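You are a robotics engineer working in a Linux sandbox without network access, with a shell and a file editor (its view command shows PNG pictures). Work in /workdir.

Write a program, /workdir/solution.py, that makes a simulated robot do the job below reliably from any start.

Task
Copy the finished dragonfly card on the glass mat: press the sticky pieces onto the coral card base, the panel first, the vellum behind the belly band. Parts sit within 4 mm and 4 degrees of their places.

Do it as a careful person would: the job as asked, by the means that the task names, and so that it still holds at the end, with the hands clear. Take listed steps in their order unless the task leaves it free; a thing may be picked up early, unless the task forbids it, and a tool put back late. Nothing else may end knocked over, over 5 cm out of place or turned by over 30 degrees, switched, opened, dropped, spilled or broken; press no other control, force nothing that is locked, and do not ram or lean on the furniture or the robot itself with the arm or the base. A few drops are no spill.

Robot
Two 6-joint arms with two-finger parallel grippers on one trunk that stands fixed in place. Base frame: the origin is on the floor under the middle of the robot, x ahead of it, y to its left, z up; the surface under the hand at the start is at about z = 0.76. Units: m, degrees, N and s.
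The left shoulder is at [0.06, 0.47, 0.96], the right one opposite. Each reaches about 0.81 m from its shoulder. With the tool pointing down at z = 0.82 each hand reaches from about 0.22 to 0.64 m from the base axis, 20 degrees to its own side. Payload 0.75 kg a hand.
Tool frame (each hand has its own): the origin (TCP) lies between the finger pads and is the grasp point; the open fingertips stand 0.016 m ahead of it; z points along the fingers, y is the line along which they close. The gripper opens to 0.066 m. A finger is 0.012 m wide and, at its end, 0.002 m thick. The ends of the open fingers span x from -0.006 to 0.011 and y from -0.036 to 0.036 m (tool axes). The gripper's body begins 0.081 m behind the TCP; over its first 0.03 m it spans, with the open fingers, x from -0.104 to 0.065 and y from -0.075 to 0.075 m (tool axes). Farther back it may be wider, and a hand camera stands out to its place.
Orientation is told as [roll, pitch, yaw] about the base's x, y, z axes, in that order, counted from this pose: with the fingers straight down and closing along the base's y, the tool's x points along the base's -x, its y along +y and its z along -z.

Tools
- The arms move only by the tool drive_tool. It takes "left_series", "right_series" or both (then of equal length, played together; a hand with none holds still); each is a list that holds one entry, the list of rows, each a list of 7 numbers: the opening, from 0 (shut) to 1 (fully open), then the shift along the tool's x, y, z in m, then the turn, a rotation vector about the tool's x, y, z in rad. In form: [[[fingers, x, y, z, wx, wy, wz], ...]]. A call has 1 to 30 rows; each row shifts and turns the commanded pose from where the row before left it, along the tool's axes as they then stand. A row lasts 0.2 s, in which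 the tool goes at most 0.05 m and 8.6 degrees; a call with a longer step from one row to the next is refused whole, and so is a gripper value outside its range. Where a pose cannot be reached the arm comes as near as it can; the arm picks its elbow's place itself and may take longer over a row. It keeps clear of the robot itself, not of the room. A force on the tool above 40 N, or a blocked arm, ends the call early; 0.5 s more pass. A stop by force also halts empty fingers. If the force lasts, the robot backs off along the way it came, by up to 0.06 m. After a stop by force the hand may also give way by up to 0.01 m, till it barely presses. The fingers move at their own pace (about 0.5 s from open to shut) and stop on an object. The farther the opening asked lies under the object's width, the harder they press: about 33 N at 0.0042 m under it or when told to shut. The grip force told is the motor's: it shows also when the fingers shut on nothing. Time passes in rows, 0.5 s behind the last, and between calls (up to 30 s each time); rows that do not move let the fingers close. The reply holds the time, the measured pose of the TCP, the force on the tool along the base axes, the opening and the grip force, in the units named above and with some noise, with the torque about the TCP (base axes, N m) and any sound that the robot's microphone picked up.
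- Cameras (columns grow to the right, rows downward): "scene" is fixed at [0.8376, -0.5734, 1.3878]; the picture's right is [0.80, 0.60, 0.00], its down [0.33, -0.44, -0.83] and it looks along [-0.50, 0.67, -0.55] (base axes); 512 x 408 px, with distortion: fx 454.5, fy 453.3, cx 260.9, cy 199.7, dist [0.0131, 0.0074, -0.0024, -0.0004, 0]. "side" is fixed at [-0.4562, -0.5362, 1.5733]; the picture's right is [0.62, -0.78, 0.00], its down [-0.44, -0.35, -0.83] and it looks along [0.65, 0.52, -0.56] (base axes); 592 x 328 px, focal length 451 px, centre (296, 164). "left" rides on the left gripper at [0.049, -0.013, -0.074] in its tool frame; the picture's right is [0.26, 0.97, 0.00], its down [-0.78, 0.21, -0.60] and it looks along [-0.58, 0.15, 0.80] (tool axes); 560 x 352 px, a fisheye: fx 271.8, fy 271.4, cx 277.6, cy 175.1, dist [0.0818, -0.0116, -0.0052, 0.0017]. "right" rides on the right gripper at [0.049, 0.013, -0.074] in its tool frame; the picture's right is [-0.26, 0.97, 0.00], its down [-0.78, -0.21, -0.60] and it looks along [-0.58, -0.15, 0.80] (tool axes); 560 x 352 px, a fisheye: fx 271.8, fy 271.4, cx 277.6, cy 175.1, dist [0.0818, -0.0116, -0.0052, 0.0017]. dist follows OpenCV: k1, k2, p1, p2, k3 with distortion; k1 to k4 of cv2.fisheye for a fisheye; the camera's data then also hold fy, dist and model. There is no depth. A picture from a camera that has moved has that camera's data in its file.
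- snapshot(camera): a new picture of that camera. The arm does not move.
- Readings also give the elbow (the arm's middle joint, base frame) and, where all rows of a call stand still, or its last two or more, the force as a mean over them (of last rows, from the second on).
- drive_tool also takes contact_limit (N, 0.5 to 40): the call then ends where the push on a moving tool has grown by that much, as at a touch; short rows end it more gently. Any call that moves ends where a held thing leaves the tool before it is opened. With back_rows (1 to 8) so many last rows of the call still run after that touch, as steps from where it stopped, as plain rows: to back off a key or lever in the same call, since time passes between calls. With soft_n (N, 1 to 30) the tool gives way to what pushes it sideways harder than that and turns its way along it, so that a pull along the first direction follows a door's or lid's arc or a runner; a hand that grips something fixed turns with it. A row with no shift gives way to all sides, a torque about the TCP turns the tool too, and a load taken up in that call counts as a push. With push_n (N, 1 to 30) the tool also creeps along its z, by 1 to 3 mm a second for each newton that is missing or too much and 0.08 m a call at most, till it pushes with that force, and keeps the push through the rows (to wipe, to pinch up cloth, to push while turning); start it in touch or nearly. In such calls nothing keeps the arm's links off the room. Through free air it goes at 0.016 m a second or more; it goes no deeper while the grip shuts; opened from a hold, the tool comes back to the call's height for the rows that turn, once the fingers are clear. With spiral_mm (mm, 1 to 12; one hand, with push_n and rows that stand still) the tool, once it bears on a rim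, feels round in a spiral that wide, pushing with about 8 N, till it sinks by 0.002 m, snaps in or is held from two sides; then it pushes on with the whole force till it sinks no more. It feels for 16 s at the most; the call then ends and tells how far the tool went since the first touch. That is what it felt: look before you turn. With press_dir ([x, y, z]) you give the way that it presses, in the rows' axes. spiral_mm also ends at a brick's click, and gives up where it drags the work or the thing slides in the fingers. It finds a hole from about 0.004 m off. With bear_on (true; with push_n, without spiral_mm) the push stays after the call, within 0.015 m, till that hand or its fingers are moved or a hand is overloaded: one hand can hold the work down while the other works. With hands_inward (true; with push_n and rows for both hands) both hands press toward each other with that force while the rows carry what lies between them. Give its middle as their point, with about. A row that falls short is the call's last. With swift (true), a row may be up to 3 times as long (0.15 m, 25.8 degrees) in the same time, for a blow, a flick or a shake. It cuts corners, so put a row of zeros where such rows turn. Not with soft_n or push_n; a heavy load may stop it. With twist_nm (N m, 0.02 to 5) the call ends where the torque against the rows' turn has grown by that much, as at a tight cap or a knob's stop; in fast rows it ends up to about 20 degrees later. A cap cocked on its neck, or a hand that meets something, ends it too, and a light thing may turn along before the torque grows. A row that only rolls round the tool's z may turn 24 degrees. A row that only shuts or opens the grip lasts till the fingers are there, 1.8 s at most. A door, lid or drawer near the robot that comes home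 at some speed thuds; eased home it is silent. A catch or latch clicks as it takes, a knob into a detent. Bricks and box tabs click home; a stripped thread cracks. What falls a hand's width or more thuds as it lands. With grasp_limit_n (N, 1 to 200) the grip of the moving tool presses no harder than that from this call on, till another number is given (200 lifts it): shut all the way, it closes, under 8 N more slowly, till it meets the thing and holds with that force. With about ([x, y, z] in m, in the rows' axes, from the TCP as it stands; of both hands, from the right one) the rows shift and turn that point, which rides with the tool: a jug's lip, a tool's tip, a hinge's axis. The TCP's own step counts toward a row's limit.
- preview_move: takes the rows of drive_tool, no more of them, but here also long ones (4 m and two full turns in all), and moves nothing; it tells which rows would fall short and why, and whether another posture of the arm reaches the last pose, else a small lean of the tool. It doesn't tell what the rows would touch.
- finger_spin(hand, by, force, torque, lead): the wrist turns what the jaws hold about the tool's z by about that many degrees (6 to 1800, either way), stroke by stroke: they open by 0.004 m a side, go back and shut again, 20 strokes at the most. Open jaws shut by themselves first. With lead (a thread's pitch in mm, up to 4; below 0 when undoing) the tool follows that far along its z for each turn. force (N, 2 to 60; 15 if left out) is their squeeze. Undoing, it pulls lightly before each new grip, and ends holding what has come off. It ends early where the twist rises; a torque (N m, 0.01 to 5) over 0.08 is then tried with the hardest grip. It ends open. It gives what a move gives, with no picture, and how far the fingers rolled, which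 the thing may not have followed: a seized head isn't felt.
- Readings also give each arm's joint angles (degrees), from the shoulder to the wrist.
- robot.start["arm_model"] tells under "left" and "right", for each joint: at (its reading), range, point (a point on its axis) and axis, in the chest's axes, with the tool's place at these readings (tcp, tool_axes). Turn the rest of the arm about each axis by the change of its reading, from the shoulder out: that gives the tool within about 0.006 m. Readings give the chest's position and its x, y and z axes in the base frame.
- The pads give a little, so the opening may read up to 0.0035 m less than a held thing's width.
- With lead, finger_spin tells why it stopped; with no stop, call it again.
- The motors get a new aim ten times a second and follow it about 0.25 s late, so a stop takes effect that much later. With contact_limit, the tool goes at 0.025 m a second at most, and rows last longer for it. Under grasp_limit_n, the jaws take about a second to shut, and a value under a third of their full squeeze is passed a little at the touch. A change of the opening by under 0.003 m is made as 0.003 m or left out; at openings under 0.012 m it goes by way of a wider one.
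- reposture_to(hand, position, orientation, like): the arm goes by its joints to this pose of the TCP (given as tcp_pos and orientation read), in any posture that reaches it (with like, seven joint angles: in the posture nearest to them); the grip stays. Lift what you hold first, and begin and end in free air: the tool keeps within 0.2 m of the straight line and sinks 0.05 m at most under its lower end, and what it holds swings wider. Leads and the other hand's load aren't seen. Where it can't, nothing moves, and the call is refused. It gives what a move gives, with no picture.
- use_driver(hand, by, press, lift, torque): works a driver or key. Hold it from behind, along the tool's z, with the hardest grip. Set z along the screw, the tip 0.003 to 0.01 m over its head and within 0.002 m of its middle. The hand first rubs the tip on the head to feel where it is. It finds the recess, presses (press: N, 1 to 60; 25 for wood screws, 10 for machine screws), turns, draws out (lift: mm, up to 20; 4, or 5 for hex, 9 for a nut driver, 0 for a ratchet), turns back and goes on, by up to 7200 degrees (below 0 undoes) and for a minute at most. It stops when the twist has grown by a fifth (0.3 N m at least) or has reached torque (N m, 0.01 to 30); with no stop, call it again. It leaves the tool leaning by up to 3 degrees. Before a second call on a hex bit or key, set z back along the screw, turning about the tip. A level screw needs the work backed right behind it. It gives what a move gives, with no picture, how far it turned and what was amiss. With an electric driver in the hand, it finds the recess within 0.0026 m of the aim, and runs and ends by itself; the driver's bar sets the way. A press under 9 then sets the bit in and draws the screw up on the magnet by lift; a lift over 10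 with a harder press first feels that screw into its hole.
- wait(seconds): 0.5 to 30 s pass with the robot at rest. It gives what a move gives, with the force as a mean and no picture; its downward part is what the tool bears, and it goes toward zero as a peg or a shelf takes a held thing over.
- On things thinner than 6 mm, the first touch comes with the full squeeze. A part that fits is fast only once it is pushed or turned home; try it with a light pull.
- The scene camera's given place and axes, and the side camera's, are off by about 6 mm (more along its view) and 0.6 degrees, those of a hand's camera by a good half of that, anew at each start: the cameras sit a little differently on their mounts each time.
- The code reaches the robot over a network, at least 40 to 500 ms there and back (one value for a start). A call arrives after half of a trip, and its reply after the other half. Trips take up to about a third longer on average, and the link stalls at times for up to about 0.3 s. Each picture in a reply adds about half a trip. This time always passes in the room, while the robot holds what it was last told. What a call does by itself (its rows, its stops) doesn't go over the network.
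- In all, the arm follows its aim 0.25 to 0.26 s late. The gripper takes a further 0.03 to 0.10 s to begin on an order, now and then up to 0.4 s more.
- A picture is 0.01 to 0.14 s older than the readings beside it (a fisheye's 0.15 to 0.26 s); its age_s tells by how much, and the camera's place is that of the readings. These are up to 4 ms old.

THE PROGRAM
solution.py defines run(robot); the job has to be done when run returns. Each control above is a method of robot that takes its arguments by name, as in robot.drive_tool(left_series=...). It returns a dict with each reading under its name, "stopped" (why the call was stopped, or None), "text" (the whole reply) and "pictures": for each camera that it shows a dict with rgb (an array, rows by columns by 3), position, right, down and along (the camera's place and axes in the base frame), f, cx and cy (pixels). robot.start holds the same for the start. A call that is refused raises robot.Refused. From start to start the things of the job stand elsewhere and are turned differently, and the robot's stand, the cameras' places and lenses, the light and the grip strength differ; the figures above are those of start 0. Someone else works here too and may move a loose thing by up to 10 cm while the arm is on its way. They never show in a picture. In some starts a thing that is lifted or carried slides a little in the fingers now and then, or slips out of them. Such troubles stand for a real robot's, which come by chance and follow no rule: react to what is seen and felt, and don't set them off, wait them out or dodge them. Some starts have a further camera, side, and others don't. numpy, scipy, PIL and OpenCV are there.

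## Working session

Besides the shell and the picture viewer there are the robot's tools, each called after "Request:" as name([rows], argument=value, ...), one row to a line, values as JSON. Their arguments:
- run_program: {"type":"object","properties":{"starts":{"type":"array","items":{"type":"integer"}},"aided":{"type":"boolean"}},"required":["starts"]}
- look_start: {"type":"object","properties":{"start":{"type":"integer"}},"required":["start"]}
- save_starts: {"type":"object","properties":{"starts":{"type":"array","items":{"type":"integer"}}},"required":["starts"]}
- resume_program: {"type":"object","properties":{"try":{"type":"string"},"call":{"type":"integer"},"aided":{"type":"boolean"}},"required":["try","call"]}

Start 0 reads:
time_s: 0.0
left_tcp_pos: [0.2651, 0.1182, 1.0836]
left_orientation: [0.7, 0.3, -0.1]
left_ft_force: [-0.5, -0.6, 1.3]
left_wrist_torque: [-0.04, 0.01, 0.06]
left_gripper_width: 0.0659
left_grasp_force: 0.2
left_joint angles: [59.8, 10.3, 0.0, 72.2, -0.1, 98.2, 59.7]
left_elbow: [0.117, 0.373, 1.244]
right_tcp_pos: [0.3246, -0.1404, 1.0293]
right_orientation: [-0.5, 0.4, 0.0]
right_ft_force: [1.0, 0.2, 0.2]
right_wrist_torque: [-0.06, 0.02, 0.01]
right_gripper_width: 0.0659
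right_grasp_force: 0.0
right_joint angles: [51.2, 12.9, 0.0, 79.0, 0.0, 88.7, 51.1]
right_elbow: [0.1378, -0.372, 1.2391]
chest position: [0.0001, -0.0001, 0.9601]
chest axes: [[1.0, -0.0002, 0.0], [0.0002, 1.0, 0.0], [0.0, 0.0, 1.0]]
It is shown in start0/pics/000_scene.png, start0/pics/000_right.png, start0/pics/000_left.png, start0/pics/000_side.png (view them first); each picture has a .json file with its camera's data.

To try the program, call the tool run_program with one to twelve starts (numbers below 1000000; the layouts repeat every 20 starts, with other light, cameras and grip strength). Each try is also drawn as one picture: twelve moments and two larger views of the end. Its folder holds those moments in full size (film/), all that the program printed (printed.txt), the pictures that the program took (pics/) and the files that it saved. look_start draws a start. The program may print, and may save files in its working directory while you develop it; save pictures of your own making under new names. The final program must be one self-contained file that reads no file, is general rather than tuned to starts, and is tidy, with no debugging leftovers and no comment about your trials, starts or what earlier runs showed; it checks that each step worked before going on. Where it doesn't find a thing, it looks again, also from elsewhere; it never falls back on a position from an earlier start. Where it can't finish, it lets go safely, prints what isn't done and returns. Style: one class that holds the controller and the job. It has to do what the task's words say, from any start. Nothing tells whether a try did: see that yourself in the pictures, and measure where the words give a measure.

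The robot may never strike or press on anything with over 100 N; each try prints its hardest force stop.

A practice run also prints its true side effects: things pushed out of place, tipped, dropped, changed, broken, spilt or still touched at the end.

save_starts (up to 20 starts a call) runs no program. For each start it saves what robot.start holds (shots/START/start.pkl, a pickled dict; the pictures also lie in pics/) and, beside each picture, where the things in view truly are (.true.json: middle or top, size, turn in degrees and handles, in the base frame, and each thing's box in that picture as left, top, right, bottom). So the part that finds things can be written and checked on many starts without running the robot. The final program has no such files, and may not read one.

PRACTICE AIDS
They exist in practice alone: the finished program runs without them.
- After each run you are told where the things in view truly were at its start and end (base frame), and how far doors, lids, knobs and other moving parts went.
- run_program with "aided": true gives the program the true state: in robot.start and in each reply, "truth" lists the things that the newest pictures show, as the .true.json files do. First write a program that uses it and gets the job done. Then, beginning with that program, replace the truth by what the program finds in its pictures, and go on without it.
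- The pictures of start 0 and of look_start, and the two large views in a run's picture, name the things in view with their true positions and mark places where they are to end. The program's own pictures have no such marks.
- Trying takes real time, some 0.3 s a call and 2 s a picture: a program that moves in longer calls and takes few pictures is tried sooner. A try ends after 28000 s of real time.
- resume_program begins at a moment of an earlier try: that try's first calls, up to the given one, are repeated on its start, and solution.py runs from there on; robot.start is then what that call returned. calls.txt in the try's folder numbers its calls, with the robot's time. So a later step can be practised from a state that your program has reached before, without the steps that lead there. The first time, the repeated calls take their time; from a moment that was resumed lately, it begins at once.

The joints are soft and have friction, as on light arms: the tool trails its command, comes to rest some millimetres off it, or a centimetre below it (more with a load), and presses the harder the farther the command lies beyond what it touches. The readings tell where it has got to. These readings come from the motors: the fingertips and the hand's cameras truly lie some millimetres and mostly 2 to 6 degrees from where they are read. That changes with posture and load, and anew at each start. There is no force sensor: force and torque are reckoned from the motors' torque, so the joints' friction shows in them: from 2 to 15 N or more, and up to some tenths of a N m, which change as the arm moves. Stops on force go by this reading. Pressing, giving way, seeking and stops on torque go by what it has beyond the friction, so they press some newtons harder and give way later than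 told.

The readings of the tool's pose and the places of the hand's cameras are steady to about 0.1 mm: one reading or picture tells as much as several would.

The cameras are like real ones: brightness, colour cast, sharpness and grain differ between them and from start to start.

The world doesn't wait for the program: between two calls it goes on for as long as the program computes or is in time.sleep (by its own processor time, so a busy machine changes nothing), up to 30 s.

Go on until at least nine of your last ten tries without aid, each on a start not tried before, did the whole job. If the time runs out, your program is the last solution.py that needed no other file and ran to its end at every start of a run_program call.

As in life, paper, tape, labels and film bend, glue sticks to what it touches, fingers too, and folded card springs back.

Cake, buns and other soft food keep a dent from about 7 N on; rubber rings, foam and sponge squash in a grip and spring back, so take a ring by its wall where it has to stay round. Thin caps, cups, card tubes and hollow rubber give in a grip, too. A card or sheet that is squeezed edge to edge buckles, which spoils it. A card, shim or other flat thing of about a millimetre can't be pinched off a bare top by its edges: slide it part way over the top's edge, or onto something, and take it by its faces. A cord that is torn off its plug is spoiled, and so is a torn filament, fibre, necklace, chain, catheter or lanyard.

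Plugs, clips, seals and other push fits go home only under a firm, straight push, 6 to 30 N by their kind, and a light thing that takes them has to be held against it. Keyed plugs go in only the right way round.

```bash
cd /workdir; ls -laR . | head -50; for f in start0/pics/*.json; do echo $f; cat $f; echo; done; nproc; free -g; python3 -V; python3 -c "import cv2, numpy, scipy; print(cv2.__version__, numpy.__version__, scipy.__version__)"
```

```text
.:
total 16
drwxr-xr-x  4 agent agent 4096 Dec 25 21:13 .
drwxr-xr-x 22 root  root  4096 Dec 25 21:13 ..
drwxr-xr-x  2 agent agent 4096 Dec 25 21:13 pics
drwxr-xr-x  3 agent agent 4096 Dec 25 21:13 start0

./pics:
total 8
drwxr-xr-x 2 agent agent 4096 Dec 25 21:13 .
drwxr-xr-x 4 agent agent 4096 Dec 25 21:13 ..

./start0:
total 12
drwxr-xr-x 3 agent agent 4096 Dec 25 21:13 .
drwxr-xr-x 4 agent agent 4096 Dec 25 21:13 ..
drwxr-xr-x 2 agent agent 4096 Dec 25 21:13 pics

./start0/pics:
total 1188
drwxr-xr-x 2 agent agent   4096 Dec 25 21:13 .
drwxr-xr-x 3 agent agent   4096 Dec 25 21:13 ..
-rw-r--r-- 1 agent agent    274 Jan  1  1970 000_left.json
-rw-r--r-- 1 agent agent 262308 Jan  1  1970 000_left.png
-rw-r--r-- 1 agent agent    277 Jan  1  1970 000_right.json
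-rw-r--r-- 1 agent agent 260862 Jan  1  1970 000_right.png
-rw-r--r-- 1 agent agent    277 Jan  1  1970 000_scene.json
-rw-r--r-- 1 agent agent 380626 Jan  1  1970 000_scene.png
-rw-r--r-- 1 agent agent    199 Jan  1  1970 000_side.json
-rw-r--r-- 1 agent agent 278572 Jan  1  1970 000_side.png
start0/pics/000_left.json
{"position": [0.2174, 0.1047, 1.1577], "right": [-0.2545, 0.967, 0.0119], "down": [0.7793, 0.1978, 0.5947], "along": [0.5727, 0.1606, -0.8039], "f": 271.8, "cx": 277.6, "cy": 175.1, "fy": 271.4, "dist": [0.0818, -0.0116, -0.0052, 0.0017], "model": "fisheye", "age_s": 0.246}
start0/pics/000_right.json
{"position": [0.2773, -0.1275, 1.1035], "right": [0.2549, 0.9669, -0.0108], "down": [0.7802, -0.199, 0.5931], "along": [0.5713, -0.1596, -0.8051], "f": 271.8, "cx": 277.6, "cy": 175.1, "fy": 271.4, "dist": [0.0818, -0.0116, -0.0052, 0.0017], "model": "fisheye", "age_s": 0.194}
start0/pics/000_scene.json
{"position": [0.8376, -0.5734, 1.3878], "right": [0.7982, 0.6024, 0.0], "down": [0.3326, -0.4406, -0.8338], "along": [-0.5023, 0.6655, -0.5521], "f": 454.5, "cx": 260.9, "cy": 199.7, "fy": 453.3, "dist": [0.0131, 0.0074, -0.0024, -0.0004, 0], "model": "radial", "age_s": 0.069}
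start0/pics/000_side.json
{"position": [-0.4562, -0.5362, 1.5733], "right": [0.6249, -0.7807, 0.0], "down": [-0.4379, -0.3506, -0.8278], "along": [0.6463, 0.5173, -0.561], "f": 450.6, "cx": 296.0, "cy": 164.0, "age_s": 0.088}
2
               total        used        free      shared  buff/cache   available
Mem:               3           0           3           0           0           3
Swap:              0           0           0
Python 3.13.15
4.12.0 2.3.5 1.16.1
```

View /workdir/start0/pics/000_scene.png

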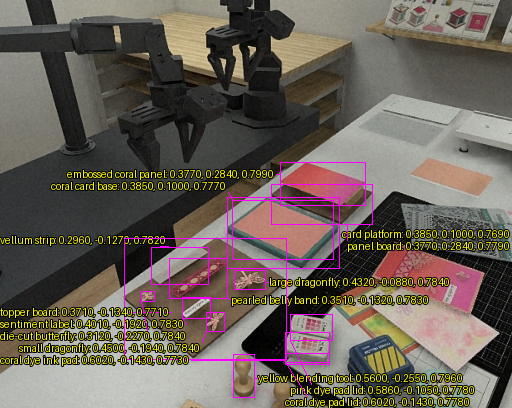

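View /workdir/start0/pics/000_right.png

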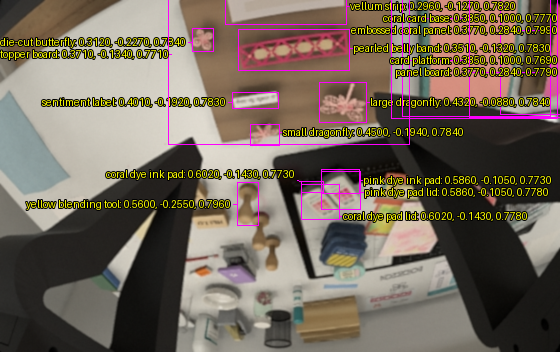

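View /workdir/start0/pics/000_left.png

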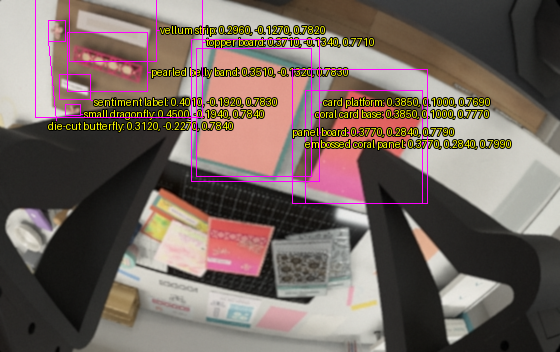

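View /workdir/start0/pics/000_side.png

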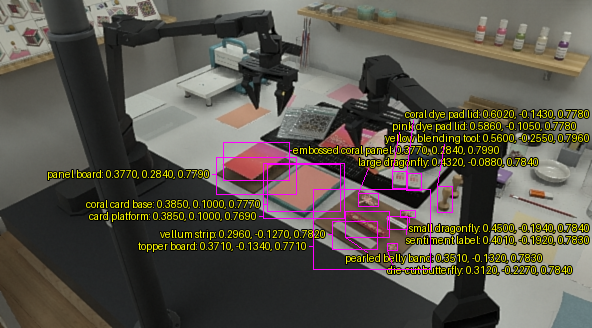

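Request:
save_starts(starts=[0,1,2,3,4,5,6,7,8,9,10,11,12,13,14,15,16,17,18,19])

```text
shots/0: start.pkl, pics/000_scene.true.json, pics/000_right.true.json, pics/000_left.true.json, pics/000_side.true.json
shots/1: start.pkl, pics/000_scene.true.json, pics/000_right.true.json, pics/000_left.true.json, pics/000_side.true.json
shots/2: start.pkl, pics/000_scene.true.json, pics/000_right.true.json, pics/000_left.true.json, pics/000_side.true.json
shots/3: start.pkl, pics/000_scene.true.json, pics/000_right.true.json, pics/000_left.true.json, pics/000_side.true.json
shots/4: start.pkl, pics/000_scene.true.json, pics/000_right.true.json, pics/000_left.true.json, pics/000_side.true.json
shots/5: start.pkl, pics/000_scene.true.json, pics/000_right.true.json, pics/000_left.true.json, pics/000_side.true.json
shots/6: start.pkl, pics/000_scene.true.json, pics/000_right.true.json, pics/000_left.true.json, pics/000_side.true.json
shots/7: start.pkl, pics/000_scene.true.json, pics/000_right.true.json, pics/000_left.true.json, pics/000_side.true.json
shots/8: start.pkl, pics/000_scene.true.json, pics/000_right.true.json, pics/000_left.true.json, pics/000_side.true.json
shots/9: start.pkl, pics/000_scene.true.json, pics/000_right.true.json, pics/000_left.true.json, pics/000_side.true.json
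shots/10: start.pkl, pics/000_scene.true.json, pics/000_right.true.json, pics/000_left.true.json, pics/000_side.true.json
shots/11: start.pkl, pics/000_scene.true.json, pics/000_right.true.json, pics/000_left.true.json, pics/000_side.true.json
shots/12: start.pkl, pics/000_scene.true.json, pics/000_right.true.json, pics/000_left.true.json, pics/000_side.true.json
shots/13: start.pkl, pics/000_scene.true.json, pics/000_right.true.json, pics/000_left.true.json, pics/000_side.true.json
shots/14: start.pkl, pics/000_scene.true.json, pics/000_right.true.json, pics/000_left.true.json, pics/000_side.true.json
shots/15: start.pkl, pics/000_scene.true.json, pics/000_right.true.json, pics/000_left.true.json, pics/000_side.true.json
shots/16: start.pkl, pics/000_scene.true.json, pics/000_right.true.json, pics/000_left.true.json, pics/000_side.true.json
shots/17: start.pkl, pics/000_scene.true.json, pics/000_right.true.json, pics/000_left.true.json, pics/000_side.true.json
shots/18: start.pkl, pics/000_scene.true.json, pics/000_right.true.json, pics/000_left.true.json, pics/000_side.true.json
shots/19: start.pkl, pics/000_scene.true.json, pics/000_right.true.json, pics/000_left.true.json, pics/000_side.true.json
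```

Request:
look_start(start=1)

```text
time_s: 0.0
left_tcp_pos: [0.3352, 0.1137, 0.9825]
left_orientation: [0.6, 0.4, 0.0]
left_ft_force: [-0.1, 0.1, -0.3]
left_wrist_torque: [0.04, 0.01, 0.01]
left_gripper_width: 0.0659
left_grasp_force: 0.0
left_joint angles: [52.3, 19.4, 0.0, 78.4, 0.0, 82.9, 52.2]
left_elbow: [0.1549, 0.347, 1.2229]
right_tcp_pos: [0.3194, -0.1541, 1.0361]
right_orientation: [-0.4, 0.4, 0.1]
right_ft_force: [0.3, 0.3, -0.1]
right_wrist_torque: [-0.01, 0.0, -0.02]
right_gripper_width: 0.0659
right_grasp_force: 0.1
right_joint angles: [50.6, 10.0, 0.0, 81.8, 0.1, 88.8, 50.5]
right_elbow: [0.1299, -0.3838, 1.245]
chest position: [-0.0001, -0.0, 0.96]
chest axes: [[1.0, 0.0, 0.0], [0.0, 1.0, 0.0], [0.0, 0.0, 1.0]]
pictures: runs/002_start1/pics/000_scene.png, runs/002_start1/pics/000_right.png, runs/002_start1/pics/000_left.png, runs/002_start1/pics/000_side.png
```

```bash
cd /workdir; ls shots/0 shots/0/pics runs/*; cat shots/0/pics/000_scene.true.json | python3 -m json.tool --compact; python3 -c "
import pickle
d=pickle.load(open('shots/0/start.pkl','rb'))
for k,v in d.items():
    if k=='pictures':
        for c,p in v.items(): print(c,{a:(b if a!='rgb' else b.shape) for a,b in p.items()})
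    else: print(k,repr(v))
"
```

```text
runs/002_start1:
pics

shots/0:
pics
start.pkl

shots/0/pics:
000_left.json
000_left.png
000_left.true.json
000_right.json
000_right.png
000_right.true.json
000_scene.json
000_scene.png
000_scene.true.json
000_side.json
000_side.png
000_side.true.json
{"time_s":0.0,"things":[{"name":"embossed coral panel","centre":[0.377,0.284,0.799],"size":[0.123,0.173,0.002],"yaw":-90.0,"tilt":0,"foot_top_z":[0.798,0.8],"box":[280,162,365,205]},{"name":"vellum strip","centre":[0.296,-0.127,0.782],"size":[0.123,0.027,0.001],"yaw":-95.0,"tilt":0,"foot_top_z":[0.782,0.783],"box":[151,247,208,284]},{"name":"pearled belly band","centre":[0.351,-0.132,0.783],"size":[0.123,0.027,0.001],"yaw":-95.0,"tilt":0,"foot_top_z":[0.782,0.783],"box":[169,258,227,298]},{"name":"sentiment label","centre":[0.401,-0.192,0.783],"size":[0.055,0.013,0.003],"yaw":-95.0,"tilt":0,"foot_top_z":[0.782,0.785],"box":[182,297,210,318]},{"name":"die-cut butterfly","centre":[0.312,-0.227,0.784],"size":[0.025,0.025,0.004],"yaw":-95.0,"tilt":0,"foot_top_z":[0.782,0.786],"box":[141,291,154,301]},{"name":"small dragonfly","centre":[0.45,-0.194,0.784],"size":[0.039,0.028,0.004],"yaw":-95.0,"tilt":0,"foot_top_z":[0.782,0.786],"box":[206,312,224,331]},{"name":"large dragonfly","centre":[0.432,-0.088,0.784],"size":[0.059,0.053,0.004],"yaw":-95.0,"tilt":0,"foot_top_z":[0.782,0.786],"box":[234,270,265,289]},{"name":"topper board","centre":[0.371,-0.134,0.771],"size":[0.24,0.2,0.022],"yaw":-95.0,"tilt":0,"foot_top_z":[0.76,0.782],"box":[124,238,286,359]},{"name":"coral card base","centre":[0.385,0.1,0.777],"size":[0.133,0.181,0.002],"yaw":-90.0,"tilt":0,"foot_top_z":[0.776,0.778],"box":[232,200,333,259]},{"name":"card platform","centre":[0.385,0.1,0.769],"size":[0.151,0.199,0.017],"yaw":-90.0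,"tilt":0,"foot_top_z":[0.76,0.777],"box":[227,197,339,268]},{"name":"yellow blending tool","centre":[0.56,-0.255,0.796],"size":[0.032,0.032,0.073],"yaw":-90.0,"tilt":0,"foot_top_z":[0.76,0.833],"box":[233,354,254,397]},{"name":"pink dye pad lid","centre":[0.586,-0.105,0.778],"size":[0.039,0.068,0.012],"yaw":-67.0,"tilt":0,"foot_top_z":[0.772,0.784],"box":[290,314,332,340]},{"name":"pink dye ink pad","centre":[0.586,-0.105,0.773],"size":[0.039,0.067,0.013],"yaw":-67.0,"tilt":0,"foot_top_z":[0.766,0.779]},{"name":"coral dye pad lid","centre":[0.602,-0.143,0.778],"size":[0.039,0.068,0.012],"yaw":-67.0,"tilt":0,"foot_top_z":[0.772,0.784],"box":[285,332,329,362]},{"name":"panel board","centre":[0.377,0.284,0.779],"size":[0.16,0.2,0.038],"yaw":-90.0,"tilt":0,"foot_top_z":[0.76,0.798],"box":[271,184,372,224]},{"name":"coral dye ink pad","centre":[0.602,-0.143,0.773],"size":[0.039,0.067,0.013],"yaw":-67.0,"tilt":0,"foot_top_z":[0.766,0.779],"box":[285,353,329,364]}]}
stopped None
text 'time_s: 0.0\nleft_tcp_pos: [0.2651, 0.1182, 1.0836]\nleft_orientation: [0.7, 0.3, -0.1]\nleft_ft_force: [-0.5, -0.6, 1.3]\nleft_wrist_torque: [-0.04, 0.01, 0.06]\nleft_gripper_width: 0.0659\nleft_grasp_force: 0.2\nleft_joint angles: [59.8, 10.3, 0.0, 72.2, -0.1, 98.2, 59.7]\nleft_elbow: [0.117, 0.373, 1.244]\nright_tcp_pos: [0.3246, -0.1404, 1.0293]\nright_orientation: [-0.5, 0.4, 0.0]\nright_ft_force: [1.0, 0.2, 0.2]\nright_wrist_torque: [-0.06, 0.02, 0.01]\nright_gripper_width: 0.0659\nright_grasp_force: 0.0\nright_joint angles: [51.2, 12.9, 0.0, 79.0, 0.0, 88.7, 51.1]\nright_elbow: [0.1378, -0.372, 1.2391]\nchest position: [0.0001, -0.0001, 0.9601]\nchest axes: [[1.0, -0.0002, 0.0], [0.0002, 1.0, 0.0], [0.0, 0.0, 1.0]]'
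time_s 0.0
left_tcp_pos [0.2651, 0.1182, 1.0836]
left_orientation [0.7, 0.3, -0.1]
left_ft_force [-0.5, -0.6, 1.3]
left_wrist_torque [-0.04, 0.01, 0.06]
left_gripper_width 0.0659
left_grasp_force 0.2
left_joint angles [59.8, 10.3, 0.0, 72.2, -0.1, 98.2, 59.7]
left_elbow [0.117, 0.373, 1.244]
right_tcp_pos [0.3246, -0.1404, 1.0293]
right_orientation [-0.5, 0.4, 0.0]
right_ft_force [1.0, 0.2, 0.2]
right_wrist_torque [-0.06, 0.02, 0.01]
right_gripper_width 0.0659
right_grasp_force 0.0
right_joint angles [51.2, 12.9, 0.0, 79.0, 0.0, 88.7, 51.1]
right_elbow [0.1378, -0.372, 1.2391]
chest position [0.0001, -0.0001, 0.9601]
chest axes [[1.0, -0.0002, 0.0], [0.0002, 1.0, 0.0], [0.0, 0.0, 1.0]]
scene {'position': array([ 0.8376, -0.5734,  1.3878]), 'right': array([0.7982, 0.6024, 0.    ]), 'down': array([ 0.3326, -0.4406, -0.8338]), 'along': array([-0.5023,  0.6655, -0.5521]), 'f': 454.5, 'cx': 260.9, 'cy': 199.7, 'fy': 453.3, 'dist': array([ 0.0131,  0.0074, -0.0024, -0.0004,  0.    ]), 'model': 'radial', 'age_s': 0.069, 'rgb': (408, 512, 3)}
right {'position': array([ 0.2773, -0.1275,  1.1035]), 'right': array([ 0.2549,  0.9669, -0.0108]), 'down': array([ 0.7802, -0.199 ,  0.5931]), 'along': array([ 0.5713, -0.1596, -0.8051]), 'f': 271.8, 'cx': 277.6, 'cy': 175.1, 'fy': 271.4, 'dist': array([ 0.0818, -0.0116, -0.0052,  0.0017]), 'model': 'fisheye', 'age_s': 0.194, 'rgb': (352, 560, 3)}
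left {'position': array([0.2174, 0.1047, 1.1577]), 'right': array([-0.2545,  0.967 ,  0.0119]), 'down': array([0.7793, 0.1978, 0.5947]), 'along': array([ 0.5727,  0.1606, -0.8039]), 'f': 271.8, 'cx': 277.6, 'cy': 175.1, 'fy': 271.4, 'dist': array([ 0.0818, -0.0116, -0.0052,  0.0017]), 'model': 'fisheye', 'age_s': 0.246, 'rgb': (352, 560, 3)}
side {'position': array([-0.4562, -0.5362,  1.5733]), 'right': array([ 0.6249, -0.7807,  0.    ]), 'down': array([-0.4379, -0.3506, -0.8278]), 'along': array([ 0.6463,  0.5173, -0.561 ]), 'f': 450.6, 'cx': 296.0, 'cy': 164.0, 'age_s': 0.088, 'rgb': (328, 592, 3)}
arm_model {'left': {'at': [59.79, 10.32, 0.0, 72.22, -0.05, 98.23, 59.67], 'range': [[-175.0, 175.0], [-104.0, 70.0], [0.0, 0.0], [2.0, 178.0], [-175.0, 175.0], [-105.0, 126.0], [-175.0, 175.0]], 'point': [[0.06, 0.47, -0.048], [0.06, 0.47, 0.0], [0.06, 0.47, 0.0], [0.1165, 0.3729, 0.2845], [0.2163, 0.2016, 0.3105], [0.2662, 0.1159, 0.3234], [0.2656, 0.1171, 0.2187]], 'axis': [[0.0, 0.0, -1.0], [0.8641, 0.5032, 0.0], [0.0, 0.0, 0.0], [0.8641, 0.5032, 0.0], [-0.499, 0.8568, -0.1299], [0.8641, 0.5033, 0.0009], [0.0059, -0.0119, 0.9999]], 'slides': [False, False, False, False, False, False, False], 'tcp': [0.2651, 0.1183, 0.1237], 'tool_axes': [[-1.0, 0.0011, 0.0052], [0.0012, 0.9999, 0.0119], [-0.0051, 0.0119, -0.9999]]}, 'right': {'at': [51.23, 12.94, 0.0, 78.98, 0.05, 88.71, 51.13], 'range': [[-175.0, 175.0], [-104.0, 70.0], [0.0, 0.0], [2.0, 178.0], [-175.0, 175.0], [-105.0, 126.0], [-175.0, 175.0]], 'point': [[0.06, -0.47, -0.0481], [0.06, -0.47, 0.0], [0.06, -0.47, 0.0], [0.1384, -0.3724, 0.2791], [0.2636, -0.2165, 0.2724], [0.3262, -0.1386, 0.269], [0.3254, -0.1395, 0.1643]], 'axis': [[0.0, 0.0, 1.0], [-0.7796, 0.6262, 0.0], [0.0, 0.0, 0.0], [-0.7796, 0.6262, 0.0], [0.6259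, 0.7792, -0.0334], [-0.7796, 0.6262, 0.0009], [-0.0075, -0.008, -0.9999]], 'slides': [False, False, False, False, False, False, False], 'tcp': [0.3247, -0.1402, 0.0693], 'tool_axes': [[-1.0, -0.001, 0.0067], [-0.001, 1.0, -0.008], [-0.0067, -0.008, -0.9999]]}}
```

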